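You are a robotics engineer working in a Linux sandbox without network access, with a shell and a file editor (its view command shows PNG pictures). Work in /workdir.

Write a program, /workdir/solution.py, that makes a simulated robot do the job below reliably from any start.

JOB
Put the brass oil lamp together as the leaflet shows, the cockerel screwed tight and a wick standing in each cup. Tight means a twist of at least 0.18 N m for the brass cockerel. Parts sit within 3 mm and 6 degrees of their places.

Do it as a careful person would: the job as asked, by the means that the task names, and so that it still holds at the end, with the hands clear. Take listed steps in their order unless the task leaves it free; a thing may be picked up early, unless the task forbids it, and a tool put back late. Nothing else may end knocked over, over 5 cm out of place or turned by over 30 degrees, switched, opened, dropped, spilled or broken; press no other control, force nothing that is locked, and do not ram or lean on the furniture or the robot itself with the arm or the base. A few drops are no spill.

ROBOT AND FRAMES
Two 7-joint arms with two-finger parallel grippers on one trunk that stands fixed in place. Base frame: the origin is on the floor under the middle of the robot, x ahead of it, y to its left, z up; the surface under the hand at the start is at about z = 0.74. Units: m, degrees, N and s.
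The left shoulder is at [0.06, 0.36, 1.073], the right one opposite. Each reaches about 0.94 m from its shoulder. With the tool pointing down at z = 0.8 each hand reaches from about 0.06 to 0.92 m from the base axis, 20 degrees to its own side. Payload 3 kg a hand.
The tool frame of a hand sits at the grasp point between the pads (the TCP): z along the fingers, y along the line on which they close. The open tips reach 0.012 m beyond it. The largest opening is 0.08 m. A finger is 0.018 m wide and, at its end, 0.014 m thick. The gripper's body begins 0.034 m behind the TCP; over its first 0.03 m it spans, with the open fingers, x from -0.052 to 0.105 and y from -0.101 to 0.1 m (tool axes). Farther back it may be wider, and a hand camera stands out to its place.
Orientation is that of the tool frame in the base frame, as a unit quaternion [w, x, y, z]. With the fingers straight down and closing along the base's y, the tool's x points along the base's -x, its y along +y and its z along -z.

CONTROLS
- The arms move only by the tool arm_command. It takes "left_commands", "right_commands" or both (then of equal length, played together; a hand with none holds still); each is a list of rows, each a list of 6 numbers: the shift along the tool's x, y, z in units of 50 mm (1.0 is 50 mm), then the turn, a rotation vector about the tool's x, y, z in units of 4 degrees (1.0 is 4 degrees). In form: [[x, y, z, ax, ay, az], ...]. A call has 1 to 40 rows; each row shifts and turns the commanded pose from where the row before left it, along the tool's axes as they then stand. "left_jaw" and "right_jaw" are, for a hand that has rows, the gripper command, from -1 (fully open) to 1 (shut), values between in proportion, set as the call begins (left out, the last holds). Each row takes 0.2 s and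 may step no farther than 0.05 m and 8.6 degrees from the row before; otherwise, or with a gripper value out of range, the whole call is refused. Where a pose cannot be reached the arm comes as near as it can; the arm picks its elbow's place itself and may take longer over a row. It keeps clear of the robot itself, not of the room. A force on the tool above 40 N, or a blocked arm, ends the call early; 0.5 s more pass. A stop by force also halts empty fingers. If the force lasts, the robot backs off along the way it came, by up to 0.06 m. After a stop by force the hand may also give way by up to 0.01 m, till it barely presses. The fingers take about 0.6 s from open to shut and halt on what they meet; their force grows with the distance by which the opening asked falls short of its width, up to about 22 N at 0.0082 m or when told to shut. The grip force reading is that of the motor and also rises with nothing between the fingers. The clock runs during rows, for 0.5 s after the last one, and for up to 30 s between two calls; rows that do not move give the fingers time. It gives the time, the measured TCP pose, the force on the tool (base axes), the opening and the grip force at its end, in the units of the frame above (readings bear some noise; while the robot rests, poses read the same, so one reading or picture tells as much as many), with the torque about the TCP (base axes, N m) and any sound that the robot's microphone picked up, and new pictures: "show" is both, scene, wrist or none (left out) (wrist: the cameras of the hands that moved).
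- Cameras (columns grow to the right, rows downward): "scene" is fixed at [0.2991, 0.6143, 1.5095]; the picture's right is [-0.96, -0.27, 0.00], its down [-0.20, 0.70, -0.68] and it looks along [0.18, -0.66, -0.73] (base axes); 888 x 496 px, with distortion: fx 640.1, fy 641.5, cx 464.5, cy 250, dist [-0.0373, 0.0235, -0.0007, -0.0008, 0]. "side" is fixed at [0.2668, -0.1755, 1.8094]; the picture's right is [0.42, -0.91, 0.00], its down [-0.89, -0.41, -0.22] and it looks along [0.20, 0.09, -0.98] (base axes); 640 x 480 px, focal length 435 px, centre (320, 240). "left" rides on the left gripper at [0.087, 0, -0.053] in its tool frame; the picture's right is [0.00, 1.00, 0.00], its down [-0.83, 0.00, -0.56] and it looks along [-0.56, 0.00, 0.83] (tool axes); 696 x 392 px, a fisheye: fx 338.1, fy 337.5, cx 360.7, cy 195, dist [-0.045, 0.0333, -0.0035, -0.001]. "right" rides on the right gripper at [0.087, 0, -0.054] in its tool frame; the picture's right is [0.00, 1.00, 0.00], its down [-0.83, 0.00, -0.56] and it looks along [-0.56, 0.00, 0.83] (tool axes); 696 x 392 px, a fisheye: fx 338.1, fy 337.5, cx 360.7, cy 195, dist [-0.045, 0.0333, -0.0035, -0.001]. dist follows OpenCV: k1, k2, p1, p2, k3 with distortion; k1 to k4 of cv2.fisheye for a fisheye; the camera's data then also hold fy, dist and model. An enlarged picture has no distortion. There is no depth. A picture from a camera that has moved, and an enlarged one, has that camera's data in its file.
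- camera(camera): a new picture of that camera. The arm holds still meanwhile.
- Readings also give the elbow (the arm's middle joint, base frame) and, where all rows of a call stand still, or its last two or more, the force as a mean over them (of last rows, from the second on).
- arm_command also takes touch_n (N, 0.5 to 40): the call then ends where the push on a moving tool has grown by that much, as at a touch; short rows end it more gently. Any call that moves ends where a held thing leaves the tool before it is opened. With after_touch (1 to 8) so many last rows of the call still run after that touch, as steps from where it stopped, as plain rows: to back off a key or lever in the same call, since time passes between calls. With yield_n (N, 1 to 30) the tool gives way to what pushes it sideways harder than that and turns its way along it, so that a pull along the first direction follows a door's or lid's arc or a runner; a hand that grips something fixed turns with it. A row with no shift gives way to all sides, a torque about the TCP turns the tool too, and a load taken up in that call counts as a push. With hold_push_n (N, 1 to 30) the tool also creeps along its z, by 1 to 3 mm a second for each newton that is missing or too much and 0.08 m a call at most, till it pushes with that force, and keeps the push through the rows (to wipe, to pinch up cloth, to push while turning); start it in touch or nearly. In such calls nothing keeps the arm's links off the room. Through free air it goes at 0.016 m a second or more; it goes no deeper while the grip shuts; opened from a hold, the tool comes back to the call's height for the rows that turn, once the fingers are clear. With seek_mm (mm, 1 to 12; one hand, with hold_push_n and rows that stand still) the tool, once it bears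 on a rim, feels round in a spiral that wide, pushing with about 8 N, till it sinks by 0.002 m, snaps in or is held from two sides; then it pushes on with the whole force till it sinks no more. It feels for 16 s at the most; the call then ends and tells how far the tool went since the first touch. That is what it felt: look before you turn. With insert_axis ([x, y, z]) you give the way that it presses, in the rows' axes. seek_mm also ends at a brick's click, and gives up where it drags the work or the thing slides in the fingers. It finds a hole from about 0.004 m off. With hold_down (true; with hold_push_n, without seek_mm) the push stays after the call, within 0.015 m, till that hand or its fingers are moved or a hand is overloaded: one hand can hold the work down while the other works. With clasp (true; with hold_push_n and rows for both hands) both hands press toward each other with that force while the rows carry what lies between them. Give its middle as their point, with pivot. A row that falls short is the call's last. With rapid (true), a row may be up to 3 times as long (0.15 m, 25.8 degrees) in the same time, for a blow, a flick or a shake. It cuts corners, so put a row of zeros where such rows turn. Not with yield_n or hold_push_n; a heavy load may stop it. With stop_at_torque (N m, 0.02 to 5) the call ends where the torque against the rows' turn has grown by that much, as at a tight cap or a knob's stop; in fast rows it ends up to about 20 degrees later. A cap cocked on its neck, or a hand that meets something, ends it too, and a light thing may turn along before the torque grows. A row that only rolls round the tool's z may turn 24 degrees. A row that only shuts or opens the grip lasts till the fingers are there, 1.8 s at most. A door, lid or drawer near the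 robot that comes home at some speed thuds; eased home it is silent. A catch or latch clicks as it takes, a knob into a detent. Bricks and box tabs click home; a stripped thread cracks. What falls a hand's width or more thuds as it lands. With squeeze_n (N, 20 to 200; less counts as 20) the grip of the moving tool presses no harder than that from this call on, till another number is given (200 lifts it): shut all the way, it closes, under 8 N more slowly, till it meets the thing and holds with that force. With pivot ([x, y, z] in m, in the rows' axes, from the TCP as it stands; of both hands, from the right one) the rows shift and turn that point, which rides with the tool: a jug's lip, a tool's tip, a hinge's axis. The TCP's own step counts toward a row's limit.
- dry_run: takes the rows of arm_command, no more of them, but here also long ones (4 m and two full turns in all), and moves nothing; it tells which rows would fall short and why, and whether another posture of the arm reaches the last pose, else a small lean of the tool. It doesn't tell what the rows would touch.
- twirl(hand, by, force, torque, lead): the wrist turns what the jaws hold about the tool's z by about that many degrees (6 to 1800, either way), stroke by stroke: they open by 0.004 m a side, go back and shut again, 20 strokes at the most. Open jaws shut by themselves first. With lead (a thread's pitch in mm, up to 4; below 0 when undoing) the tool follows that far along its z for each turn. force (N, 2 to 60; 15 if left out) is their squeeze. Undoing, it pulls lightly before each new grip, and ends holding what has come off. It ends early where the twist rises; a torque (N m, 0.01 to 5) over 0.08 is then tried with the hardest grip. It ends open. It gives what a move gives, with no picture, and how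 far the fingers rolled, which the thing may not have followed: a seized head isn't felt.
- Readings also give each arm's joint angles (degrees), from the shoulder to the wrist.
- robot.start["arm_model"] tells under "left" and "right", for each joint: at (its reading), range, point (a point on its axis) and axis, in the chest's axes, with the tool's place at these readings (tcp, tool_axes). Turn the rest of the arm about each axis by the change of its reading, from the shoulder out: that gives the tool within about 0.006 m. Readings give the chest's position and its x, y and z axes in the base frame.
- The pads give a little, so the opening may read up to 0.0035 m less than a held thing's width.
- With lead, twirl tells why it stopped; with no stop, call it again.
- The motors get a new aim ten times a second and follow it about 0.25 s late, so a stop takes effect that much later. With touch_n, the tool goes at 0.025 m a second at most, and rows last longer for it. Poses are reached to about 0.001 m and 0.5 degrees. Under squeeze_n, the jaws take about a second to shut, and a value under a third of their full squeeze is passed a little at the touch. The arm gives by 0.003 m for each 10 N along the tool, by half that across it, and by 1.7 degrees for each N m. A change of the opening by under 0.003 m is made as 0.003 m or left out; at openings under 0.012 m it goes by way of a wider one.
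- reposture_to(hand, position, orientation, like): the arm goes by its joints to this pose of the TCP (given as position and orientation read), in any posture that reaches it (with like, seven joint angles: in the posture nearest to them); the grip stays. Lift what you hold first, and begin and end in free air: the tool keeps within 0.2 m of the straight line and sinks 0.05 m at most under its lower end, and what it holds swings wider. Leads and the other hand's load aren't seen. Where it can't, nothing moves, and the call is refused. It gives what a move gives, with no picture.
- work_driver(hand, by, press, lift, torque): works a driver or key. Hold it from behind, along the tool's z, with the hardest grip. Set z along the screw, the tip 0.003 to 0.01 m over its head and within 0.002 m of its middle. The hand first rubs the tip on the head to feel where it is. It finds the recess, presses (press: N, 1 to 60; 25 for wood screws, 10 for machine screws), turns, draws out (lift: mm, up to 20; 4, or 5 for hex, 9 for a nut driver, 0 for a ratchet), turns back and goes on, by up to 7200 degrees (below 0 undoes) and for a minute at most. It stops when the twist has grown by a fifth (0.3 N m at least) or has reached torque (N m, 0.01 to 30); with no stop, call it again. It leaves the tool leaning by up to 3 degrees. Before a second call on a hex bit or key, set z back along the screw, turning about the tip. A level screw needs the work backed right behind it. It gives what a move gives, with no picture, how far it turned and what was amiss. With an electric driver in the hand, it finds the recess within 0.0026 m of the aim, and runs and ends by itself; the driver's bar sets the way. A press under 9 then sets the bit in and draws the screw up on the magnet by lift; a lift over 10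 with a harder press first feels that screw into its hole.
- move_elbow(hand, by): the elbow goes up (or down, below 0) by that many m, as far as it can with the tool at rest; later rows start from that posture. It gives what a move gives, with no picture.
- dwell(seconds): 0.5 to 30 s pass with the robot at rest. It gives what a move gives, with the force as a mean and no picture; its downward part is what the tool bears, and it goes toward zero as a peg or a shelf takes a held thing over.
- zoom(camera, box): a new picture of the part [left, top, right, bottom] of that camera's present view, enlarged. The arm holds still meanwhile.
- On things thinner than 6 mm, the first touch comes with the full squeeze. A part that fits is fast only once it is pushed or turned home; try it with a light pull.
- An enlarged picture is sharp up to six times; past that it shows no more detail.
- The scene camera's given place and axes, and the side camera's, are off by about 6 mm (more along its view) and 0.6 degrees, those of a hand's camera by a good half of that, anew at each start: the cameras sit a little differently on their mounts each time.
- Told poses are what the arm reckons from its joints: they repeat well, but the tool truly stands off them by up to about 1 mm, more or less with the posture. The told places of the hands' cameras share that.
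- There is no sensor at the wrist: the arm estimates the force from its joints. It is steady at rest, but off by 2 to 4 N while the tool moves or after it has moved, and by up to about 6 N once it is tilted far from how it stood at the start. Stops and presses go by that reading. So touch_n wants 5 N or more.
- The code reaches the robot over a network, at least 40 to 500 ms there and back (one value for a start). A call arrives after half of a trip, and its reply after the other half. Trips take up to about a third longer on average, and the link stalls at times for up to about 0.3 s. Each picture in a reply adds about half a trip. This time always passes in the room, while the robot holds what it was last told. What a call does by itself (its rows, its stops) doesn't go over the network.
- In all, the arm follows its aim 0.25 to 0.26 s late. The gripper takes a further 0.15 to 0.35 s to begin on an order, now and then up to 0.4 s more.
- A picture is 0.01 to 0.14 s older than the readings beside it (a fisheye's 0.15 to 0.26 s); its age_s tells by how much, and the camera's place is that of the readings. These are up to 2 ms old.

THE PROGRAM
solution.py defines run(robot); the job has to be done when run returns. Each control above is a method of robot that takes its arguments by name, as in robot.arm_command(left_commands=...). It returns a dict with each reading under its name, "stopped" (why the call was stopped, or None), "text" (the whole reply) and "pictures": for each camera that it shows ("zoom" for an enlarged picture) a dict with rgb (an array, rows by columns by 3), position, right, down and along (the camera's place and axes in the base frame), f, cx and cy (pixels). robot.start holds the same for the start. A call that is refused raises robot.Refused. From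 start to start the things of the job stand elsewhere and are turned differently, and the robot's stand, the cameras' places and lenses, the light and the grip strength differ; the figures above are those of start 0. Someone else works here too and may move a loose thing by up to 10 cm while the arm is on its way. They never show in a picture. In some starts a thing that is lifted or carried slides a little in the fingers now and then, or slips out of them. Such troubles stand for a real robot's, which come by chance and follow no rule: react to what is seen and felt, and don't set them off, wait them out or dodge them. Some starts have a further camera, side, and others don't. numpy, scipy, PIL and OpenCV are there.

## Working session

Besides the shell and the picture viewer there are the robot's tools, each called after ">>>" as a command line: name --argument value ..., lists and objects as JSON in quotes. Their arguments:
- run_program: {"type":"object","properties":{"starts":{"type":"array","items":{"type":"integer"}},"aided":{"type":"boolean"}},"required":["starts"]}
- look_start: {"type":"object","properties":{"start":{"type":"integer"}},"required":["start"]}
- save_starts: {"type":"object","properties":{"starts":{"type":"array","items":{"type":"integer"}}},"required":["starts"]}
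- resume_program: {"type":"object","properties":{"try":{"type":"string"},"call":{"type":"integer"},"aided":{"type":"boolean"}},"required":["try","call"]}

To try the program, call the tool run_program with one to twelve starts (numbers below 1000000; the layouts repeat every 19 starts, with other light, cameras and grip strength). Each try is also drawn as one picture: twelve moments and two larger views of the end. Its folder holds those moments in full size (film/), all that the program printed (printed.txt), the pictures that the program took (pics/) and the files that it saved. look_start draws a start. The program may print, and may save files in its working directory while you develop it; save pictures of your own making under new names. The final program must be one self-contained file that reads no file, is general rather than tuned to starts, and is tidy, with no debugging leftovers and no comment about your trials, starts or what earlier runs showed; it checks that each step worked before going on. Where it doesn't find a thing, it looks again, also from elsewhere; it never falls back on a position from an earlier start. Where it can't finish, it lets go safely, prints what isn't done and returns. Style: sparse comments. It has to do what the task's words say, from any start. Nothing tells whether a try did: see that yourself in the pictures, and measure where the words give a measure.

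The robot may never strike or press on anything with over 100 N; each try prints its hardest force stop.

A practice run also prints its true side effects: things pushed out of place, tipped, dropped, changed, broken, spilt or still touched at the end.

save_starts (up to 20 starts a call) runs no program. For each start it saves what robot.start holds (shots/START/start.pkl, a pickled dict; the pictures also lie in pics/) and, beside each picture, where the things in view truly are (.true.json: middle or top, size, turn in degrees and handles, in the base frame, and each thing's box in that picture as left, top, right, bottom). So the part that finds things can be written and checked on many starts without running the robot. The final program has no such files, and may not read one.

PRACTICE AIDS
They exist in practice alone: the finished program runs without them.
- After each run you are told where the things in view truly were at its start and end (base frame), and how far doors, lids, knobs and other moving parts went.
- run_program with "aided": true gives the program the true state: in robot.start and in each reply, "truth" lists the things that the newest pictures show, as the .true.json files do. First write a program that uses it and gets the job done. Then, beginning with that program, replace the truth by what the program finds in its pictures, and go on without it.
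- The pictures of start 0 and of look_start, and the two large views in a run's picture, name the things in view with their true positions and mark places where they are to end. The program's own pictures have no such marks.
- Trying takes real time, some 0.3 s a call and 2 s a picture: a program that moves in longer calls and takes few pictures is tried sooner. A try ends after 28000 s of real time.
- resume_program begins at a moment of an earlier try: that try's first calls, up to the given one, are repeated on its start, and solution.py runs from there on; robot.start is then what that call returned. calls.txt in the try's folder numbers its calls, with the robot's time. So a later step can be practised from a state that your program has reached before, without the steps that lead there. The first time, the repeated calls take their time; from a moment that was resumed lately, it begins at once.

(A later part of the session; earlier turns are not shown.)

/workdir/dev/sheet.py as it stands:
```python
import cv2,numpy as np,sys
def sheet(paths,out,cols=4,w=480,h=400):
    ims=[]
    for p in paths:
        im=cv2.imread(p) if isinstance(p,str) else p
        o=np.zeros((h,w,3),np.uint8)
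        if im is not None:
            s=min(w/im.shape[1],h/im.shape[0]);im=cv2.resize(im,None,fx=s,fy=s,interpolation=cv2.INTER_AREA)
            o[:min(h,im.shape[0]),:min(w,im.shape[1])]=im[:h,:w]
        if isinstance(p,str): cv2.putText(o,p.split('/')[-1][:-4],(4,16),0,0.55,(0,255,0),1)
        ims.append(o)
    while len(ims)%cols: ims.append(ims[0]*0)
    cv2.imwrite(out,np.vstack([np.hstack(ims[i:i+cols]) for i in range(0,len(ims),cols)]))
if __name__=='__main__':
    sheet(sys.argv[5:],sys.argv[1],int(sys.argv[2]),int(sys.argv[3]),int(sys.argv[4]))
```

```bash
cd /workdir; cat src/d_survey.py src/e_hand.py; cat dev/tsurv.py dev/data.py dev/viz.py
```

```text
# ---------------------------------------------------------------- survey

@dataclass(eq=False)
class Part:
    kind: str
    pose: np.ndarray
    strength: float = 0.0

    @property
    def shape(self):
        return placed(SHAPES[self.kind], self.pose)


COUNT = {"foot": 1, "bulbous stem": 1, "crown": 1, "ribbed stem": 1, "cockerel": 1, "cup": 5, "wick": 5}
RADIUS = {"foot": 0.066, "bulbous stem": 0.022, "crown": 0.082, "ribbed stem": 0.0135, "cockerel": 0.024,
          "cup": 0.022, "wick": 0.009}
HEIGHT = {"foot": 0.182, "bulbous stem": 0.056, "crown": 0.022, "ribbed stem": 0.042, "cockerel": 0.068,
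          "cup": 0.022, "wick": 0.034}
HEADINGS = {"crown": range(0, 72, 6), "cockerel": range(0, 360, 20)}


def disc(radius):
    return cv2.getStructuringElement(cv2.MORPH_ELLIPSE, (2 * radius + 1,) * 2)


def corners_of(shape):
    return np.vstack([carry(pose, facet) for piece, pose in shape for facet in piece.facets])


def silhouette(view, shape, border=6):
    """The shape's mask in the picture and the pixel at which that mask begins."""
    sizes = np.cumsum([len(facet) for piece, _ in shape for facet in piece.facets])
    pixels = np.clip(view.pixels(corners_of(shape)), -300, 1000)
    origin = np.floor(pixels.min(0)).astype(int) - border
    mask = np.zeros((pixels.max(0) - origin + border + 1).astype(int)[::-1], np.uint8)
    for facet in np.split(np.round((pixels - origin) * 8).astype(np.int32), sizes[:-1]):
        cv2.fillConvexPoly(mask, cv2.convexHull(facet), 1, shift=3)
    return mask, origin


def window(image, origin, size):
    shift = np.float32([[1, 0, -origin[0]], [0, 1, -origin[1]]])
    return cv2.warpAffine(image, shift, (int(size[0]), int(size[1])), flags=cv2.INTER_NEAREST)


def painted(view, shape):
    mask, origin = silhouette(view, shape)
    return window(mask, -origin, view.rgb.shape[1::-1])


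class Overview:
    """A wide picture sorted into table wood, brass and white; `blind` is where known things stand in the way."""

    def __init__(self, view):
        self.view = view
        logs = np.log(cv2.GaussianBlur(view.rgb.astype(np.float32), (0, 0), 0.7) + 6)
        tones = np.dstack([logs[..., 1] - logs[..., 2], logs[..., 0] - logs[..., 1], logs[..., 1]])
        brown = (tones[..., 0] > 0.05) & (tones[..., 0] < 0.45) & (tones[..., 1] > 0.2) & (tones[..., 1] < 0.6)
        yellow, red, bright = np.moveaxis(tones - np.median(tones[brown] if brown.any() else tones[0], 0), 2, 0)
        brass = ((yellow > 0.4) & (red > -0.45)) | ((yellow > -0.02) & (view.rgb[..., 0] > 240) & (red < 0))
        brass = cv2.morphologyEx(np.uint8(brass), cv2.MORPH_CLOSE, disc(1))
        self.brass = np.uint8(ndimage.binary_fill_holes(brass))
        self.white = np.uint8((bright > 0.42) & (red < -0.13) & (yellow < 0.05)) & ~self.brass
        yellow, red = (cv2.GaussianBlur(tone, (0, 0), 1.2) for tone in (yellow, red))
        self.wood = np.uint8((np.abs(yellow) < 0.3) & (red > -0.16) & (red < 0.3) & (bright < 0.6))
        self.blind = np.uint8(view.rgb.max(2) < 8)

    def ignore(self, shape):
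        self.blind |= cv2.dilate(painted(self.view, shape), disc(4))
        for mask in (self.brass, self.white, self.wood):
            mask &= ~self.blind

    def bare_table(self):
        _, labels, boxes, _ = cv2.connectedComponentsWithStats(cv2.erode(self.wood, disc(3)), connectivity=4)
        return cv2.dilate(np.uint8((boxes[labels, 4] > 4000) & (labels > 0)), disc(2))

    def sees(self, point):
        pixel = self.view.pixels(point)
        return bool(self.view.shows(pixel, 15)) and not self.blind[int(pixel[1]), int(pixel[0])]

    def sightings(self, kind, shape, stances):
        """Where the shape's outline, in one of the stances, matches a patch of its colour."""
        mask = self.white if kind == "wick" else self.brass
        _, _, boxes, middles = cv2.connectedComponentsWithStats(mask)
        found = []
        for box, middle in zip(boxes[1:], middles[1:]):
            spot = self.view.on_level(middle, TABLE + 0.015)[0]
            if box[4] < 25 or not 0.2 < spot[0] < 1.05 or abs(spot[1]) > 0.6:
                continue
            for stance in stances:
                pose = shifted(stance, (*spot[:2], TABLE))
                inside, origin = silhouette(self.view, placed(shape, pose))
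                if not 0.45 < box[4] / inside.sum() < 8:
                    break
                around = cv2.dilate(inside, disc(4)) - cv2.dilate(inside, disc(1))
                corner, size = box[:2] - 14, np.maximum(box[2:4] + 28, np.array(inside.shape[::-1]) + 14)
                filled, spilt, wood = (
                    cv2.matchTemplate(np.float32(window(image, corner, size)), np.float32(stencil / stencil.sum()),
                                      cv2.TM_CCORR) for image, stencil in ((mask, inside), (mask, around),
                                                                           (self.wood, around)))
                score = filled - spilt - np.maximum(0.5 - wood, 0) * 1.5
                for peak in np.argwhere((score == cv2.dilate(score, disc(5))) & (score > 0.4))[:8]:
                    at = self.view.on_level(self.view.pixels(spot) + corner + peak[::-1] - origin, spot[2])[0]
                    found.append(Part(kind, shifted(pose, at - spot), float(score[tuple(peak)])))
        return strongest(found, lambda a, b: apart(a.pose, b.pose) < 0.015)


def strongest(parts, clash):
    kept = []
    for part in sorted(parts, key=lambda p: -p.strength):
        if not any(clash(part, other) for other in kept):
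            kept.append(part)
    return kept


def agreed(overviews, kind, shape, stances):
    """Sightings merged over the pictures, and weighed by how many of those that could show them do."""
    seen = [overview.sightings(kind, shape, stances) for overview in overviews]
    found = []
    for part in itertools.chain(*seen):
        alike = [next((p for p in sightings if apart(p.pose, part.pose) < 0.016), None) for sightings in seen]
        missed = sum(p is None and o.sees(part.pose[:3, 3] + 0.015 * UP) for p, o in zip(alike, overviews))
        alike = [p for p in alike if p]
        weights = np.array([(p.strength - 0.35) ** 3 for p in alike])
        pose = alike[np.argmax(weights)].pose.copy()
        pose[:3, 3] = np.average([p.pose[:3, 3] for p in alike], 0, weights)
        found.append(Part(kind, pose, weights.sum() * (len(alike) / (len(alike) + missed)) ** 2))
    return found


def overlap(a, b):
    return apart(a.pose, b.pose) < 0.8 * (RADIUS[a.kind] + RADIUS[b.kind])


def upright(kind):
    return [frame(z=heading) for heading in HEADINGS.get(kind, [0])]


class Surroundings:
    """The table top, and what else stands there: whatever no picture shows to be empty space over bare table."""
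    CELL, CORNER, SIZE = 0.005, np.array([0.1, -0.75, TABLE]), (210, 300)
    LEVELS = np.r_[0:0.15:0.01, 0.15:0.26:0.02]

    def __init__(self, overviews, parts):
        ground = np.insert(np.moveaxis(np.indices(self.SIZE), 0, 2), 2, 0, axis=2) * self.CELL + self.CORNER
        cells = ground + self.LEVELS[:, None, None, None] * UP
        bare, other = [], []
        for overview in overviews:
            pixels, table = overview.view.pixels(cells), overview.bare_table()
            bare.append(sample(table, pixels) > 0)
            other.append(sample(1 - (table | cv2.dilate(overview.brass, disc(3)) | overview.blind), pixels) > 0)
        empty = np.any(bare, 0)
        own = np.any([norm(ground - p.pose[:3, 3], axis=2) < RADIUS[p.kind] + 0.012 for p in parts], 0)
        self.table = own | (np.sum(bare, 0)[0] >= np.maximum(np.sum(other, 0)[0], 1))
        front = np.percentile(self.table.argmax(0)[self.table.any(0)], 60)
        beyond = (np.arange(self.SIZE[0]) > front + 4)[:, None]
        solid = ~own & np.any(other, 0)[0] & np.logical_and.accumulate(~empty)
        hiding = 0
        for overview, seen in zip(overviews, other):
            eye = overview.view.pose[:3, 3]
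            behind = eye + (cells - eye) * ((TABLE - eye[2]) / np.minimum(cells[..., 2:] - eye[2], -0.01))
            hiding = hiding + (seen & (sample(np.uint8(self.table), self.cell_of(behind)[..., 1::-1]) > 0))
        solid |= (hiding >= 3) & ~empty & (self.LEVELS < 0.15)[:, None, None]
        solid = ndimage.binary_opening(solid & beyond, np.ones((1, 3, 3)))
        self.heights = ndimage.grey_closing((solid * (self.LEVELS + 0.005)[:, None, None]).max(0), 5)
        filled = self.heights[::2, ::2, None] > np.arange(0, 0.28, 2 * self.CELL)
        skin = filled & ~ndimage.binary_erosion(filled, np.ones((3, 3, 3)), border_value=1)
        self.points = np.argwhere(skin) * 2 * self.CELL + self.CORNER + self.CELL * UP

    def cell_of(self, points):
        return (points - self.CORNER) / self.CELL

    def on_table(self, point, radius):
        row, col = np.round(self.cell_of(point)[:2]).astype(int)
        half = int(radius / self.CELL) + 1
        patch = window(np.uint8(self.table), (col - half, row - half), (2 * half + 1,) * 2)
        return patch[disc(half) > 0].mean() > 0.97


# ---------------------------------------------------------------- the hand and arm

FLIP = frame(y=180)
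SIDE = {"left": 1, "right": -1}
UPPER_ARM, FOREARM, WRIST_OFFSET, HAND_LENGTH = 0.327, 0.393, 0.088, 0.207
ROLL_RANGE = (-209, 119)
FINGER_BLOCKS = [((-9, 9), (0, 14.5), (-6, 12)), ((-10, 10), (4, 20), (-15, -6)), ((-11, 11), (10, 27), (-34, -15))]


def tool_at(point, yaw, tilt=0.0):
    """Fingers down; the camera is on the side away from `yaw`, and a positive tilt raises it."""
    return frame(point, z=yaw, y=tilt) @ FLIP


def yaw_of(tool):
    return bearing(tool[:, 1]) - 90


def drawn_back(tool, distance):
    return tool @ frame((0, 0, -distance))


def fingers(gap):
    """The fingers as a shape that hides things from the hand's camera."""
    one = [(Slab([(x[0], z[0]), (x[1], z[0]), (x[1], z[1]), (x[0], z[1])], y[1] - y[0]),
            frame((0, gap / 2 + sum(y) / 2000, 0))) for x, y, z in FINGER_BLOCKS]
    return one + placed(one, frame(z=180))


def box(x, y, z):
    """A bulk is (pose, half sizes, rounding about its z)."""
    return frame(np.mean([x, y, z], 1) / 1000), np.ptp([x, y, z], 1) / 2000, 0.0


def rod(a, b, radius):
    pose = frame((np.add(a, b)) / 2)
    pose[:3, 2] = unit(np.subtract(b, a))
    pose[:3, 0] = unit(np.cross(pose[:3, 2], (0.36, 0.48, 0.8)))
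    pose[:3, 1] = np.cross(pose[:3, 2], pose[:3, 0])
    return pose, np.array([0, 0, norm(np.subtract(b, a)) / 2]), radius


HAND_BULK = [
    box((-21, 21), (-102, 102), (-46, -33)), box((-31, 31), (-102, 102), (-115, -46)),
    box((-53, -30), (-17, 17), (-82, -43)), box((26, 92), (-14, 14), (-99, -68)),
    (frame((0.093, 0, -0.066), y=-34), np.array([0.014, 0.014, 0.016]), 0.0),
    rod((0, 0, -0.115), (0, 0, -0.26), 0.05),
    *[rod((-0.044, y, -0.115), (-0.044, y, -0.16), 0.028) for y in (-0.044, 0.044)]]


def hand_bulk(gap):
    return HAND_BULK + [box(x, side * (np.array(y) + gap * 500), z) for x, y, z in FINGER_BLOCKS for side in (1, -1)]


def part_bulk(kind, pose):
    return [rod(pose[:3, 3], carry(pose, HEIGHT[kind] * UP), RADIUS[kind])]


def distance_to(bulk, points):
    backs = inv(np.array([pose for pose, _, _ in bulk]))
    local = backs[:, :3, :3] @ points.T + backs[:, :3, 3:]
    over = np.abs(local) - np.array([half for _, half, _ in bulk])[..., None]
    across = np.hypot(*np.maximum(over[:, :2], 0).swapaxes(0, 1)) - np.array([r for _, _, r in bulk])[:, None]
    return float(np.maximum(across, over[:, 2]).min())


def lowest(bulk):
    return min(pose[2, 3] - np.abs(pose[2, :3]) @ half - r * np.hypot(*pose[2, :2]) for pose, half, r in bulk)


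class Posture:
    """About how the arm stands with its tool at a pose and its elbow up."""

    def __init__(self, hand, tool):
        self.shoulder = np.array([0.06, 0.36 * SIDE[hand], 1.073])
        self.axis = tool[:3, 2]
        self.flange = tool[:3, 3] - HAND_LENGTH * self.axis
        self.elbow = self.shoulder + 0.1 * UP
        for _ in range(2):
            inward = self.elbow - self.flange
            self.inward = unit(inward - (inward @ self.axis) * self.axis)
            self.wrist = self.flange + WRIST_OFFSET * self.inward
            self.stretch = norm(self.wrist - self.shoulder)
            line = (self.wrist - self.shoulder) / self.stretch
            along = min((self.stretch ** 2 + UPPER_ARM ** 2 - FOREARM ** 2) / (2 * self.stretch), UPPER_ARM)
            rise = 0.7 * np.sqrt(max(UPPER_ARM ** 2 - along ** 2, 0))
            self.elbow = self.shoulder + along * line + rise * unit(UP - line[2] * line)
        roll = SIDE[hand] * np.degrees(np.arctan2(self.inward @ tool[:3, 1], self.inward @ tool[:3, 0]))
        middle = np.mean(ROLL_RANGE)
        self.roll = middle + wrap(roll - middle)
        self.roll_spare = np.ptp(ROLL_RANGE) / 2 - abs(self.roll - middle)
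        self.reach_spare = min(UPPER_ARM + FOREARM - 0.008 - self.stretch, self.stretch - 0.24)

    def bulk(self):
        across = np.cross(self.axis, self.inward)
        upper = self.wrist + 0.17 * unit(self.elbow - self.wrist)
        return [rod(self.flange, self.wrist, 0.06), rod(self.wrist - 0.13 * across, self.wrist + 0.13 * across, 0.06),
                rod(self.wrist, self.elbow, 0.065),
                *[rod(self.wrist + side * 0.085 * across, upper + side * 0.05 * across, 0.045) for side in (1, -1)]]


from viz import *
from data import *
import pickle,time,sys
from sheet import sheet
M=pickle.load(open('mounts.pkl','rb'))
def tool(r,h):
    q=r[h+'_orientation'];T=frame(r[h+'_position']);T[:3,:3]=Rotation.from_quat([*q[1:],q[0]]).as_matrix();return T
def overviews(s,cal=True,n=8):
    D=[d for d in load(s) if d['tag']=='survey'][:n]
    T={}
    for d in D:
        for t in d['truth']: T[t['name'],tuple(t['centre'])]=t
    O=[Overview(View(d,M[s,d['cam']] if cal else None)) for d in D]
    for o,d in zip(O,D): o.ignore(placed(fingers(.08),tool(d['r'],d['cam'])))
    return O,[t for t in T.values() if t['name'] in NAME]
def find(O):
    foot=max(agreed(O,'foot',SHAPES['foot'][:1],upright('foot')),key=lambda p:p.strength)
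    for o in O:o.ignore(foot.shape)
    return [foot]+[p for p in strongest([p for k in COUNT if k!='foot' for p in agreed(O,k,SHAPES[k],upright(k))],overlap) if p.strength>.01]
if __name__=='__main__':
  ims=[]
  for s in S:
    t0=time.time();O,T=overviews(s);F=find(O);t1=time.time()
    good=[];out=[]
    for p in F:
        t=min(T,key=lambda t:apart(tpose(t),p.pose));ok=NAME[t['name']]==p.kind and apart(tpose(t),p.pose)<.012
        out.append(f"{'' if ok else '!!'}{p.kind[:3]}:{p.strength:.2f}/{apart(tpose(t),p.pose)*1000:.0f}"+(f"/y{wrap(bearing(p.pose[:,0])-bearing(tpose(t)[:,0]),72 if p.kind=='crown' else 360):.0f}" if p.kind in HEADINGS else ''))
        if ok:good.append(p)
    print(s,len(good),len(T),' '.join(out),round(t1-t0,1))
    W=Surroundings(O,good);print(round(time.time()-t1,1))
    im=cv2.applyColorMap((W.heights*900).astype(np.uint8),cv2.COLORMAP_JET);im[W.heights==0]=0;im[(W.heights==0)&W.table]=(60,70,90)
    im=cv2.resize(im,None,fx=2,fy=2,interpolation=cv2.INTER_NEAREST)
    for p in good: cv2.circle(im,tuple((W.cell_of(p.pose[:3,3])[1::-1]*2).astype(int)),int(RADIUS[p.kind]*400),(255,255,255))
    ims.append(im[::-1,::-1].copy())
  sheet(ims,'a.jpg',3,600,420)
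import pickle,cv2,numpy as np
def load(s,run='008'):
    D=pickle.load(open(f'/workdir/runs/{run}_start{s}/data.pkl','rb'))
    for d in D: d['rgb']=cv2.imdecode(d['png'],1)
    return D
S=[0,2,4,7,9,13,14,15]
from lamp import *
def overlay(view,shape,pose,screens=(),im=None,txt=''):
    m=Match(view,shape,lambda x:inv(view.pose)@pose,screens)
    im=view.rgb[...,::-1].copy() if im is None else im
    if m.lay(None):
        tol=max(1.2,0.3*m.scale);o,c=m.nearest(None,2*tol)
        for u,oo,cc in zip(m.pixels(None),o,c):
            cv2.circle(im,tuple(np.round(u*8).astype(int)),10,(0,255,0) if abs(oo)<tol and cc>.25 else (255,0,255),-1,cv2.LINE_AA,3)
    cv2.putText(im,txt,(5,25),0,0.8,(255,255,255),2)
    return im
NAME={'lamp foot':'foot','five-armed crown':'crown','brass cockerel':'cockerel','oil cup':'cup','cotton wick':'wick','bulbous stem':'bulbous stem','ribbed stem':'ribbed stem'}
def tpose(t):
    k=NAME[t['name']];p=np.array([*t['centre'][:2],t['foot_top_z'][0]]);y=t['yaw']
    if k=='crown': y+=90;p=p-0.0065*toward(y)
    return frame(p,z=y)
def target(d):
    name=d['tag'].split(' ',1)[1] if ' ' in d['tag'] else 'lamp foot';p=d['r'][d['cam']+'_position']
    return min((t for t in d['truth'] if t['name']==name),key=lambda t:np.hypot(t['centre'][0]-p[0],t['centre'][1]-p[1]))
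```

```bash
cd /workdir; cat dev/base.py; echo ------; cat dev/cal.py; echo ------; sed -n '/^def run/,$p' runs/007_start0/solution.py | head -120; echo ------; cat dev/sheet.py; cat dev/lay.py
```

```text
import numpy as np, cv2, pickle, time
from scipy.spatial.transform import Rotation as Rot
def rmat(q): return Rot.from_quat([q[1],q[2],q[3],q[0]]).as_matrix()
def down(yaw=0,tilt=0):
    return Rot.from_euler('z',yaw,degrees=True).as_matrix()@Rot.from_euler('y',tilt,degrees=True).as_matrix()@np.diag([-1.,1,-1])
def proj(c,P):
    d=np.asarray(P)-c['position']; x,y,z=d@c['right'],d@c['down'],d@c['along']
    if c.get('model')=='fisheye':
        r=np.hypot(x,y);th=np.arctan2(r,z);k=c['dist'];td=th*(1+k[0]*th**2+k[1]*th**4+k[2]*th**6+k[3]*th**8)
        return np.array([c['cx']+c['f']*td*x/r,c['cy']+c['fy']*td*y/r])
    return np.array([c['cx']+c['f']*x/z,c['cy']+c['f']*y/z])
class B:
    def __init__(s,robot):
        s.robot=robot;s.r=robot.start;s.aim={h:s.pose(h) for h in('left','right')};s.out={};s.cams={k:v for k,v in robot.start.get('pictures',{}).items()}
    def pose(s,h): return np.array(s.r[h+'_position']),rmat(s.r[h+'_orientation'])
    def rep(s,h,tag=''):
        r=s.r;print(tag,h,r['time'],r[h+'_position'],r[h+'_orientation'],'F',r[h+'_ft_force'],'M',r[h+'_moment'],'gap',r[h+'_finger_gap'],r[h+'_grip_force'],r['stopped'],[k for k in r if k not in s.robot.start and 'allow' not in k and k!='truth'])
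    def cmd(s,h,rows,tag='',**kw):
        if 'jaw' in kw: kw[h+'_jaw']=kw.pop('jaw')
        s.r=s.robot.arm_command(**{h+'_commands':rows},**kw);s.cams.update(s.r.get('pictures') or {});s.rep(h,tag);return s.r
    def move(s,h,p,R=None,step=0.04,tag='',**kw):
        p=np.array(p,float);p0,R0=s.aim[h]
        if R is None:R=R0
        rv=Rot.from_matrix(R0.T@R).as_rotvec()
        n=int(max(1,np.ceil(np.linalg.norm(p-p0)/step),np.ceil(np.degrees(np.linalg.norm(rv))/8)))
        rows=[]
        for i in range(n):
            Ri=R0@Rot.from_rotvec(rv*i/n).as_matrix()
            rows.append(list(Ri.T@(p-p0)/n/0.05)+list(np.degrees(rv)/n/4))
        rows.append([0]*6)
        r=s.cmd(h,rows,tag=tag+str(np.round(p,4)),**kw)
        s.aim[h]=s.pose(h) if r['stopped'] else (p,R)
        return r
    def jaw(s,h,gap,**kw): return s.cmd(h,[[0]*6],jaw=float(np.clip(1-gap/0.04,-1,1)),tag='jaw',**kw)
    def cam(s,c):
        s.cams[c]=s.robot.camera(camera=c)['pictures'][c];return s.cams[c]
    def campose(s,h):
        return s.cam(h)
    def zoom(s,name,cam,P,rad,c=None):
        c=c or s.cams[cam];u=proj(c,P);w=rad*c['f']/np.linalg.norm(np.asarray(P)-c['position'])
        H,W=c['rgb'].shape[:2]
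        box=[max(0,u[0]-w),max(0,u[1]-w),min(W,u[0]+w),min(H,u[1]+w)]
        z=s.robot.zoom(camera=cam,box=[int(b) for b in box]);p=z['pictures']['zoom']
        cv2.imwrite(name+'.png',p['rgb'][...,::-1]);p=dict(p);p['r']={k:v for k,v in s.r.items() if k not in('pictures','text')};s.out[name]=p
    def save(s): pickle.dump(s.out,open('zooms.pkl','wb'))
    def sync(s,h): s.aim[h]=s.pose(h)
    def truth(s,names=None):
        T=s.robot.camera(camera='side')['truth'];T=T['things'] if isinstance(T,dict) else T
        for t in T:
            if names and t['name'] in names: print('   T',t['name'],t['centre'],t['yaw'],t['tilt'],t['foot_top_z'],{k:v for k,v in t.items() if k not in('name','centre','yaw','tilt','foot_top_z','size','box')})
        return T
------
from viz import *
from data import *
import pickle
def calib(ds,guess,shape=None):
    shape=shape or SHAPES['foot']
    views=[View(d) for d in ds];firsts=[]
    for v in views:
        Q,s=locate(v,shape,lambda x:shifted(guess,x),[.02,.02,.01],[span(.014,.002),span(.014,.002),span(.006,.003)],blur_mm=1.5);firsts.append(Q[:3,3])
    # linear start
    A=np.vstack([np.c_[np.eye(3)[:,:2],-v.told[:3,:3]] for v in views]);b=np.concatenate([f-guess[:3,3] for f in firsts])
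    x0=np.r_[np.linalg.solve(A.T@A+np.diag([0,0,.01,.01,.01]),A.T@b),0,0,0]
    ms=[Match(v,shape,lambda x,v=v:inv(v.told@twist(x[2:]))@shifted(guess,[x[0],x[1],0])) for v in views]
    x,s=refine(ms,x0,[.02,.02,.005,.005,.005,.008,.008,.008],(3,2,1.5,1,.7,.5,.4,.4,.4))
    return x,[m.score(x) for m in ms]
if __name__=='__main__':
    M={}
    for s in S:
        D=load(s)
        for h in HANDS:
            ds=[d for d in D if d['tag']=='calib' and d['cam']==h];g=tpose(target(ds[-1]))
            x,sc=calib(ds,g);M[s,h]=x[2:]
            print(s,h,np.round(x[:5]*1000,1),np.round(np.degrees(x[5:]),2),np.round(sc,2),[target(d)['centre'][:2] for d in ds[::3]])
    pickle.dump(M,open('mounts.pkl','wb'))
------
def run(robot):
    b=B(robot);h='left';F=[0.524,-0.005];name='brass cockerel'
    def rep(h,tag=''):
        r=b.r;R=rmat(r[h+'_orientation']);print(tag[:8],r['time'],r[h+'_position'],'yaw %.1f'%np.degrees(np.arctan2(-R[1,0],-R[0,0])),'F',r[h+'_ft_force'],'M',r[h+'_moment'],'gap',r[h+'_finger_gap'],r[h+'_grip_force'],(r['stopped'] or '')[:150],[(k,v) for k,v in r.items() if 'sound' in k or 'hear' in k])
    b.rep=rep
    b.move(h,F+[0.9665],down(45),step=0.002)
    z=0.9665
    for k in range(16):
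        z-=0.000625
        r=b.cmd(h,[[0,0,0.000625/18/0.05,0,0,2.5]]*18+[[0]*6],stop_at_torque=0.32,tag='turn')
        b.aim[h]=(np.array(F+[z]),down(45-180))
        if r['stopped']: print(r['text']);b.sync(h);break
        b.jaw(h,0.07)
        b.cmd(h,[[0,0,0,0,0,-5]]*9+[[0]*6],tag='back');b.aim[h]=(np.array(F+[z]),down(45))
        b.jaw(h,0)
    b.cmd(h,[[0]*6]*3,tag='rest');b.truth([name,'lamp foot','five-armed crown'])
    b.jaw(h,0.02);b.cmd(h,[[0]*6]*3,tag='rest');b.jaw(h,0)
    for k in range(10):
        b.cmd(h,[[0,0,0,0,0,0.25]]*3+[[0]*6]*2,tag='+3deg')
        if k%2:b.truth([name,'lamp foot','five-armed crown'])
    b.jaw(h,0.07);b.sync(h)
    b.move(h,F+[1.04])
    b.truth([name,'lamp foot'])
------
import cv2,numpy as np,sys
def sheet(paths,out,cols=4,w=480,h=400):
    ims=[]
    for p in paths:
        im=cv2.imread(p) if isinstance(p,str) else p
        o=np.zeros((h,w,3),np.uint8)
        if im is not None:
            s=min(w/im.shape[1],h/im.shape[0]);im=cv2.resize(im,None,fx=s,fy=s,interpolation=cv2.INTER_AREA)
            o[:min(h,im.shape[0]),:min(w,im.shape[1])]=im[:h,:w]
        if isinstance(p,str): cv2.putText(o,p.split('/')[-1][:-4],(4,16),0,0.55,(0,255,0),1)
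        ims.append(o)
    while len(ims)%cols: ims.append(ims[0]*0)
    cv2.imwrite(out,np.vstack([np.hstack(ims[i:i+cols]) for i in range(0,len(ims),cols)]))
if __name__=='__main__':
    sheet(sys.argv[5:],sys.argv[1],int(sys.argv[2]),int(sys.argv[3]),int(sys.argv[4]))
import pickle,json,glob,numpy as np,cv2
def truth(s):
    T={}
    for f in glob.glob(f'/workdir/shots/{s}/pics/*.true.json'):
        for t in json.load(open(f))['things']:
            T[(t['name'],tuple(t['centre']))]=t
    return [T[k] for k in sorted(T)]
if __name__=='__main__':
    ims=[]
    from collections import defaultdict
    A=defaultdict(list)
    for s in range(19):
        im=np.full((330,440,3),255,np.uint8)
        P=lambda x,y:(int(220-y*500),int(330-(x-0.25)*500))
        T=truth(s)
        for t in T:
            c={'oil cup':(0,160,220),'cotton wick':(120,120,120),'brass cockerel':(0,0,255),'bulbous stem':(255,0,0),'ribbed stem':(0,160,0),'lamp foot':(0,200,200),'five-armed crown':(200,0,200)}.get(t['name'],(0,0,0))
            cv2.circle(im,P(*t['centre'][:2]),int(t['size'][0]*250),c,2)
            A[t['name']].append(t['centre'])
        md=min((np.hypot(*(np.array(a['centre'])-b['centre'])[:2])-a['size'][0]/2-b['size'][0]/2,a['name'],b['name']) for a in T for b in T if a is not b)
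        print(s,md,[ (t['centre'][:2]) for t in T if t['name']=='lamp foot'], max(t['tilt'] for t in T))
        for x in (0.3,0.5,0.7): cv2.line(im,P(x,-.44),P(x,.44),(220,220,220))
        cv2.line(im,P(.2,0),P(.9,0),(220,220,220))
        cv2.putText(im,str(s),(5,25),0,0.9,(0,0,255),2);cv2.rectangle(im,(0,0),(439,329),(0,0,0))
        ims.append(im)
    ims.append(ims[0]*0)
    cv2.imwrite('/workdir/dev/lay.png',np.vstack([np.hstack(ims[i*4:i*4+4]) for i in range(5)]))
    for k,v in A.items(): print(k,np.min(v,0),np.max(v,0))
```

```bash
cd /workdir; sed -n '/^def run/,$p' dev/collect.py; ls runs/009_start0 runs/009_start0/pics | head -40; cat runs/009_start0/calls.txt | head -30; cat runs/009_start0/printed.txt | head -60
```

```text
def run(robot):
    H=('left','right');aim={h:(np.array(robot.start[h+'_position']),0.,0.) for h in H};D=[];last={}
    def keep(tag,cam,p,r,truth):
        p=dict(p);p['png']=cv2.imencode('.png',p.pop('rgb'))[1];p.update(tag=tag,cam=cam,truth=truth,r={k:v for k,v in r.items() if k.startswith(H)});D.append(p)
    for c,p in robot.start['pictures'].items(): keep('start',c,p,robot.start,robot.start['truth']);last[c]=p
    def go(tag=None,**T):
        n=max(int(max(1,np.ceil(np.linalg.norm(np.array(t[0])-aim[h][0])/0.045),np.ceil(np.hypot(t[1]-aim[h][1],t[2]-aim[h][2])/8.2))) for h,t in T.items())
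        r=robot.arm_command(**{h+'_commands':rows_to(*aim[h],np.array(t[0]),t[1],t[2],n) for h,t in T.items()},show='wrist' if tag else 'none')
        last['r']=r
        for h,t in T.items():
            aim[h]=(np.array(t[0],float),t[1],t[2]);e=np.array(r[h+'_position'])-t[0]
            ang=np.degrees(Rot.from_matrix(down(t[1],t[2]).T@rmat(r[h+'_orientation'])).magnitude())
            if np.linalg.norm(e)>0.003 or ang>1.5 or r['stopped']:print('MISS',h,t,np.round(e,4),round(ang,1),r[h+'_joint angles'],r['stopped'])
            if tag: keep(tag,h,r['pictures'][h],r,r['truth']);last[h]=r['pictures'][h]
    def zoom(tag,h,pts):
        r=last['r'];R=rmat(r[h+'_orientation']);c=dict(last[h]);c['position']=r[h+'_position']+R@MOUNT
        c['right'],c['down'],c['along']=AX@R.T
        u=np.array([proj(c,P) for P in pts]);m=(u.min(0)+u.max(0))/2;w=max(58,(u.max(0)-u.min(0)).max()/2+10)
        m=np.clip(m,w,[696-w,392-w])
        z=robot.zoom(camera=h,box=[int(m[0]-w),int(m[1]-w),int(m[0]+w),int(m[1]+w)]);keep(tag,h,z['pictures']['zoom'],r,z['truth'])
    def cyl(c,r,z): return [np.array([c[0]+r*np.cos(a),c[1]+r*np.sin(a),z]) for a in np.arange(8)*np.pi/4]
    for x,y,z,yaw,t in [(0.60,0.19,1.09,0,15),(0.38,0.19,1.10,0,15),(0.42,0.45,1.10,-45,10),(0.70,0.45,1.10,-80,10)][::1]:
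        go('survey',left=([x,y,z],yaw,t),right=([x,-y,z],-yaw,t))
    park={'left':([0.36,0.48,1.10],0,0),'right':([0.36,-0.48,1.10],0,0)}
    go(**park)
    T={}
    for p in D:
        for t in p['truth']: T[(t['name'],tuple(t['centre']))]=t
    T=list(T.values());foot=[t for t in T if t['name']=='lamp foot'][0]['centre']
    rng=np.random.default_rng(int(foot[0]*1000))
    for h,s in (('left',1),('right',-1)):
        sh=np.array([0.06,0.36*s]);d=np.array(foot[:2])-sh;L=np.linalg.norm(d);q=sh+d*min(1,0.75/L);al=np.degrees(np.arctan2(d[1],d[0]))
        go(**{h:([*q,1.06],al+s*90,0)})
        for rel in (90,0,-90,-180):
            go(**{h:([*q,1.0],al+s*rel,0)});zoom('calib',h,cyl(foot,0.07,0.745)+cyl(foot,0.01,0.925))
        go(**{h:([*q,1.02],0,0)})
        seen=set()
        for t in T:
            c=np.array(t['centre']);d=c[:2]-sh
            if t['name'] in seen or t['name'] not in (('bulbous stem','ribbed stem','five-armed crown','brass cockerel') if s>0 else ('oil cup','cotton wick')) or np.linalg.norm(d)>0.74 or c[0]>0.8: continue
            seen.add(t['name']);yaw=rng.uniform(-25,25)
            go(**{h:([c[0],c[1],1.02],yaw,0)});go('hover '+t['name'],**{h:([c[0],c[1],0.905],yaw,0)})
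            rad=0.09 if 'crown' in t['name'] else 0.028
            zoom('zoom '+t['name'],h,cyl(c,rad,0.74)+cyl(c,rad,t['foot_top_z'][1]));go(**{h:([c[0],c[1],1.02],yaw,0)})
        go(**{h:([*aim[h][0][:2],1.1],0,0)});go(**{h:park[h]})
    print(robot.dry_run(left_commands=[[-10,0,0,0,0,0],[-4,0,0,0,0,0]]))
    print(robot.dry_run(left_commands=[[-1,0,0,0,0,0],[0,0,0,0,0,-50]]))
    print(robot.dry_run(left_commands=[[-1,0,0,0,0,0],[0,0,1,0,0,0]]))
    pickle.dump(D,open('data.pkl','wb'))
runs/009_start0:
c1_done.png
c1_done_w.png
c1_held.png
c1_held_w.png
c1_low.png
c1_low_w.png
c1_over.png
c1_over_w.png
c1_pre.png
c1_pre_w.png
c2_done.png
c2_done_w.png
c2_held.png
c2_held_w.png
c2_low.png
c2_low_w.png
c2_over.png
c2_over_w.png
c2_pre.png
c2_pre_w.png
c3_done.png
c3_done_w.png
c3_held.png
c3_held_w.png
c3_low.png
c3_low_w.png
c3_over.png
c3_over_w.png
c3_pre.png
c3_pre_w.png
calls.txt
film
film.png
pics
printed.txt
solution.py
w1_done.png
w1_done_w.png
w1_held.png
1 0.2 s camera
2 0.6 s camera
3 2.4 s arm_command
4 4.4 s arm_command
5 6.6 s arm_command
6 8.4 s arm_command
7 10.7 s arm_command
8 12.5 s arm_command
9 13.8 s arm_command
10 16.2 s arm_command
11 20.6 s arm_command
12 22.1 s arm_command
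13 23.9 s arm_command
14 24.2 s camera
15 24.7 s camera
16 27.1 s arm_command
17 29.3 s arm_command
18 31.3 s arm_command
19 33.2 s arm_command
20 35.6 s arm_command
21 37.8 s arm_command
22 39.3 s arm_command
23 41.7 s arm_command
24 44.7 s arm_command
25 46.1 s arm_command
26 48.0 s arm_command
27 48.4 s camera
28 48.8 s camera
29 50.8 s arm_command
30 53.0 s arm_command
[0.36 0.48 1.1 ] left 263.4 [0.3613, 0.4812, 1.0988] [0.002, 0.003, 1.0, 0.001] F [0.8, 0.3, -1.8] M [-0.17, -0.14, 0.03] gap 0.0703 0.1 None []
[ 0.5566 -0.1733  1.    ] right 265.8 [0.5563, -0.1732, 1.0004] [0.154, -0.171, 0.973, 0.025] F [0.6, 0.1, 0.4] M [0.04, 0.32, -0.04] gap 0.06 0.1 None []
[ 0.5566 -0.1733  0.8191] right 267.8 [0.5565, -0.1735, 0.8191] [0.154, -0.171, 0.973, 0.025] F [0.3, -0.9, 0.9] M [0.05, 0.34, 0.04] gap 0.06 0.0 None []
[ 0.574 -0.167  0.762] right 270.6 [0.5737, -0.167, 0.7624] [0.154, -0.171, 0.973, 0.025] F [0.0, -0.4, 1.2] M [0.03, 0.21, 0.0] gap 0.06 0.1 None []
jaw right 272.5 [0.5737, -0.1669, 0.7625] [0.154, -0.171, 0.973, 0.025] F [0.0, -0.4, 1.3] M [0.03, 0.21, 0.0] gap 0.0423 22.1 None ['left_mean force', 'right_mean force']
[ 0.574 -0.167  0.812] right 274.1 [0.5741, -0.1676, 0.8122] [0.154, -0.17, 0.973, 0.025] F [0.0, 0.2, -1.0] M [0.0, 0.26, 0.03] gap 0.0423 21.5 None []
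[ 0.574 -0.167  1.03 ] right 277.3 [0.5731, -0.1673, 1.0309] [0.154, -0.171, 0.973, 0.025] F [0.2, 0.1, -0.7] M [0.07, 0.15, 0.21] gap 0.0423 21.5 None []
[ 0.4603 -0.0924  1.03  ] right 279.3 [0.4599, -0.0926, 1.0304] [0.14, -0.448, 0.88, 0.071] F [1.3, -1.2, -0.7] M [0.23, 0.44, 0.17] gap 0.0423 22.2 None []
[ 0.475  -0.0721  0.915 ] right 281.0 [0.4745, -0.0725, 0.9158] [0.14, -0.448, 0.88, 0.071] F [-0.1, 0.3, -0.6] M [-0.21, 0.24, -0.07] gap 0.0423 21.8 None []
[ 0.4838 -0.06    0.881 ] right 283.7 [0.4833, -0.0606, 0.8821] [0.14, -0.448, 0.88, 0.071] F [0.6, -0.9, -0.1] M [0.14, 0.23, 0.28] gap 0.0423 22.1 None []
[ 0.4838 -0.06    0.86  ] right 287.2 [0.4839, -0.06, 0.8729] [0.141, -0.448, 0.88, 0.071] F [0.5, 1.3, 1.1] M [-0.03, 0.25, 0.01] gap 0.0422 21.6 stopped in row 8 (right hand): the force on the tool changed by as much as was asked; the commanded pose now lies on the row's line, as far along as the tool got ['stopped in row 8 (right hand)']
   T oil cup [0.484, -0.059, 0.861] 1 [0.85, 0.873] off [0.2 1. ]
jaw right 289.0 [0.4839, -0.06, 0.8728] [0.14, -0.448, 0.88, 0.071] F [-0.2, -0.3, 0.2] M [-0.06, 0.27, 0.02] gap 0.0602 0.0 None ['left_mean force', 'right_mean force']
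   T oil cup [0.486, -0.057, 0.856] 0 [0.845, 0.867] off [2.2 3. ]
[ 0.473 -0.075  0.93 ] right 291.3 [0.4727, -0.0751, 0.9293] [0.14, -0.448, 0.88, 0.071] F [0.6, -1.2, -0.7] M [0.11, 0.4, 0.08] gap 0.0602 0.0 None []
[ 0.4603 -0.0924  1.03  ] right 293.9 [0.4599, -0.0927, 1.0293] [0.14, -0.448, 0.88, 0.071] F [0.9, 0.7, -1.9] M [-0.16, 0.35, 0.25] gap 0.0602 0.0 None []
   T oil cup [0.486, -0.057, 0.856] 0 [0.845, 0.867] off [2.2 3. ]
[ 0.5126 -0.2483  1.    ] right 296.4 [0.5126, -0.2488, 0.9998] [0.152, -0.171, 0.973, 0.027] F [0.2, 0.3, -0.1] M [-0.12, 0.39, 0.04] gap 0.0602 0.2 None []
[ 0.5126 -0.2483  0.8191] right 298.4 [0.5115, -0.2492, 0.8188] [0.152, -0.171, 0.973, 0.027] F [-1.1, -0.5, 2.0] M [-0.2, 0.3, 0.15] gap 0.0602 0.1 None []
[ 0.53  -0.242  0.762] right 301.2 [0.5293, -0.2427, 0.7622] [0.152, -0.171, 0.973, 0.027] F [0.6, -0.6, 1.5] M [-0.02, 0.14, 0.0] gap 0.0602 0.1 None []
jaw right 303.1 [0.5292, -0.2427, 0.7621] [0.152, -0.171, 0.973, 0.027] F [0.6, -0.6, 1.5] M [0.0, 0.14, 0.01] gap 0.0423 22.0 None ['left_mean force', 'right_mean force']
[ 0.53  -0.242  0.812] right 304.7 [0.5296, -0.2426, 0.8122] [0.152, -0.171, 0.973, 0.027] F [-0.7, 0.8, -1.3] M [-0.19, 0.24, 0.09] gap 0.0423 22.0 None []
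[ 0.53  -0.242  1.03 ] right 307.9 [0.5291, -0.2426, 1.0306] [0.152, -0.171, 0.973, 0.027] F [0.4, -0.1, -1.2] M [0.16, 0.23, 0.09] gap 0.0423 21.9 None []
[0.4211 0.0284 1.03  ] right 310.5 [0.4204, 0.0275, 1.0304] [0.154, 0.152, 0.976, -0.026] F [-0.5, -0.5, -0.1] M [-0.17, 0.11, 0.03] gap 0.0423 21.5 None []
[0.4449 0.0206 0.915 ] right 312.1 [0.4435, 0.0203, 0.9145] [0.154, 0.152, 0.976, -0.026] F [1.1, -0.4, -0.5] M [-0.09, 0.29, -0.04] gap 0.0423 21.9 None []
[0.4591 0.018  0.881 ] right 315.0 [0.4584, 0.017, 0.881] [0.154, 0.152, 0.976, -0.026] F [-0.2, 1.2, 1.1] M [-0.11, 0.19, 0.07] gap 0.0423 22.1 None []
[0.4591 0.018  0.86  ] right 318.8 [0.4594, 0.0165, 0.8666] [0.154, 0.152, 0.976, -0.026] F [0.3, 0.0, 1.5] M [-0.11, 0.18, 0.06] gap 0.0422 22.0 stopped in row 10 (right hand): the force on the tool changed by as much as was asked; the commanded pose now lies on the row's line, as far along as the tool got ['stopped in row 10 (right hand)']
   T oil cup [0.461, 0.016, 0.856] 0 [0.845, 0.867] off [ 1.9 -0. ]
jaw right 320.8 [0.4583, 0.017, 0.8665] [0.154, 0.152, 0.976, -0.026] F [1.4, 0.5, 0.2] M [0.04, 0.3, 0.02] gap 0.0602 0.0 None ['left_mean force', 'right_mean force']
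   T oil cup [0.461, 0.016, 0.856] 0 [0.845, 0.867] off [ 1.9 -0. ]
[0.4418 0.0222 0.9237] right 323.1 [0.4409, 0.023, 0.9238] [0.154, 0.156, 0.975, -0.026] F [-0.9, 0.3, 0.5] M [0.24, 0.22, 0.26] gap 0.0602 0.1 None []
[0.4211 0.0284 1.03  ] right 325.6 [0.4194, 0.0289, 1.0295] [0.154, 0.156, 0.975, -0.026] F [0.6, 0.8, 1.0] M [-0.03, 0.2, -0.05] gap 0.0602 0.0 None []
   T oil cup [0.461, 0.016, 0.856] 0 [0.845, 0.867] off [ 1.9 -0. ]
[ 0.6416 -0.1943  1.    ] right 328.9 [0.64, -0.1944, 0.9992] [0.155, -0.17, 0.973, 0.027] F [0.0, -0.9, 0.7] M [-0.06, 0.37, 0.06] gap 0.0602 0.0 None []
[ 0.6416 -0.1943  0.8191] right 330.9 [0.6389, -0.1943, 0.8187] [0.155, -0.169, 0.973, 0.027] F [0.1, -1.3, 0.1] M [0.25, 0.27, -0.01] gap 0.0602 0.0 None []
[ 0.659 -0.188  0.762] right 333.7 [0.6566, -0.1879, 0.7613] [0.155, -0.169, 0.973, 0.027] F [-1.1, -0.1, 0.4] M [0.1, 0.1, -0.03] gap 0.0602 0.0 None []
jaw right 335.8 [0.6566, -0.1878, 0.7614] [0.156, -0.169, 0.973, 0.027] F [-1.0, 0.0, 0.5] M [0.1, 0.11, -0.04] gap 0.0428 22.1 None ['left_mean force', 'right_mean force']
[ 0.659 -0.188  0.812] right 337.4 [0.6567, -0.188, 0.8117] [0.155, -0.169, 0.973, 0.027] F [0.2, 1.3, -1.3] M [-0.06, 0.34, 0.0] gap 0.0428 22.0 None []
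[ 0.659 -0.188  1.03 ] right 340.6 [0.6566, -0.1887, 1.0296] [0.155, -0.169, 0.973, 0.028] F [-0.6, 0.2, -1.1] M [-0.05, 0.34, 0.07] gap 0.0428 22.6 None []
[ 0.5873 -0.0924  1.03  ] right 344.5 [0.5854, -0.0932, 1.0297] [-0.075, 0.878, -0.451, -0.141] F [1.1, -0.9, -0.2] M [0.15, 0.2, 0.12] gap 0.0428 21.8 None []
[ 0.5726 -0.0721  0.915 ] right 346.1 [0.571, -0.0718, 0.9156] [-0.072, 0.88, -0.449, -0.138] F [0.0, 0.3, 0.1] M [-0.24, 0.06, 0.02] gap 0.0428 22.7 None []
[ 0.5673 -0.06    0.881 ] right 348.8 [0.5653, -0.0597, 0.8809] [-0.073, 0.879, -0.45, -0.139] F [0.1, 0.3, 1.4] M [-0.09, 0.19, 0.28] gap 0.0428 21.9 None []
[ 0.5673 -0.06    0.86  ] right 352.2 [0.5649, -0.0603, 0.8702] [-0.072, 0.879, -0.45, -0.14] F [-1.6, 0.3, -0.2] M [-0.04, 0.07, 0.02] gap 0.0428 22.5 stopped in row 8 (right hand): the force on the tool changed by as much as was asked; the commanded pose now lies on the row's line, as far along as the tool got ['stopped in row 8 (right hand)']
   T oil cup [0.564, -0.058, 0.86] 0 [0.849, 0.871] off [0.2 2. ]
jaw right 354.1 [0.565, -0.0602, 0.8703] [-0.072, 0.879, -0.45, -0.14] F [-1.6, 0.5, 0.2] M [-0.05, 0.08, 0.03] gap 0.0598 0.0 None ['left_mean force', 'right_mean force']
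   T oil cup [0.563, -0.058, 0.856] 0 [0.845, 0.867] off [-0.8  2. ]
[ 0.5758 -0.0753  0.9273] right 356.4 [0.5761, -0.0752, 0.9276] [-0.073, 0.879, -0.45, -0.139] F [0.7, -0.7, -0.8] M [0.16, 0.1, 0.13] gap 0.0598 0.1 None []
[ 0.5873 -0.0924  1.03  ] right 358.9 [0.5875, -0.0921, 1.0305] [-0.073, 0.879, -0.45, -0.139] F [0.2, 0.9, 1.3] M [-0.04, 0.06, 0.22] gap 0.0598 0.0 None []
   T oil cup [0.563, -0.058, 0.856] 0 [0.845, 0.867] off [-0.8  2. ]
[ 0.5706 -0.2493  1.    ] right 363.2 [0.5711, -0.2494, 1.0003] [0.156, -0.171, 0.972, 0.03] F [1.2, 0.8, 0.5] M [-0.2, 0.32, 0.17] gap 0.0248 0.1 None []
[ 0.5706 -0.2493  0.8301] right 365.2 [0.5711, -0.2487, 0.8301] [0.155, -0.172, 0.972, 0.028] F [1.3, -0.9, 0.6] M [0.05, 0.45, 0.09] gap 0.0248 0.0 None []
[ 0.588 -0.243  0.773] right 368.0 [0.5886, -0.2425, 0.773] [0.155, -0.173, 0.972, 0.028] F [-0.4, -0.1, 0.9] M [0.08, 0.23, 0.13] gap 0.0248 0.1 None []
jaw right 369.4 [0.5886, -0.2427, 0.7732] [0.155, -0.172, 0.972, 0.028] F [-0.3, -0.1, 1.0] M [0.08, 0.24, 0.13] gap 0.0048 21.6 None ['left_mean force', 'right_mean force']
[ 0.588 -0.243  0.823] right 371.0 [0.5888, -0.2428, 0.8234] [0.155, -0.172, 0.972, 0.028] F [0.1, -0.2, -0.1] M [-0.16, 0.27, 0.12] gap 0.0048 22.3 None []
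[ 0.588 -0.243  1.03 ] right 374.2 [0.5884, -0.2418, 1.0305] [0.155, -0.172, 0.972, 0.028] F [0.4, -0.6, -0.5] M [-0.04, 0.2, 0.12] gap 0.0048 21.8 None []
[ 0.4603 -0.0924  1.03  ] right 376.3 [0.4612, -0.0917, 1.0305] [0.141, -0.448, 0.88, 0.073] F [0.1, -1.0, -1.1] M [0.11, 0.26, 0.12] gap 0.0048 22.0 None []
[ 0.475  -0.0721  0.94  ] right 377.9 [0.4762, -0.0718, 0.9408] [0.14, -0.448, 0.88, 0.07] F [1.1, -1.2, -0.4] M [0.15, 0.04, 0.21] gap 0.0048 21.7 None []
[ 0.4838 -0.06    0.906 ] right 380.7 [0.4849, -0.0599, 0.9071] [0.139, -0.447, 0.881, 0.07] F [0.7, -0.3, 0.0] M [-0.09, 0.28, 0.14] gap 0.0048 21.8 None []
[ 0.4838 -0.06    0.878 ] right 384.9 [0.4854, -0.0601, 0.8889] [0.139, -0.447, 0.881, 0.07] F [0.3, -0.3, 1.5] M [0.04, 0.29, 0.27] gap 0.0048 22.1 stopped in row 12 (right hand): the force on the tool changed by as much as was asked; the commanded pose now lies on the row's line, as far along as the tool got ['stopped in row 12 (right hand)']
   T cotton wick [0.485, -0.06, 0.873] 0 [0.856, 0.89] off [1.2 0. ]
```

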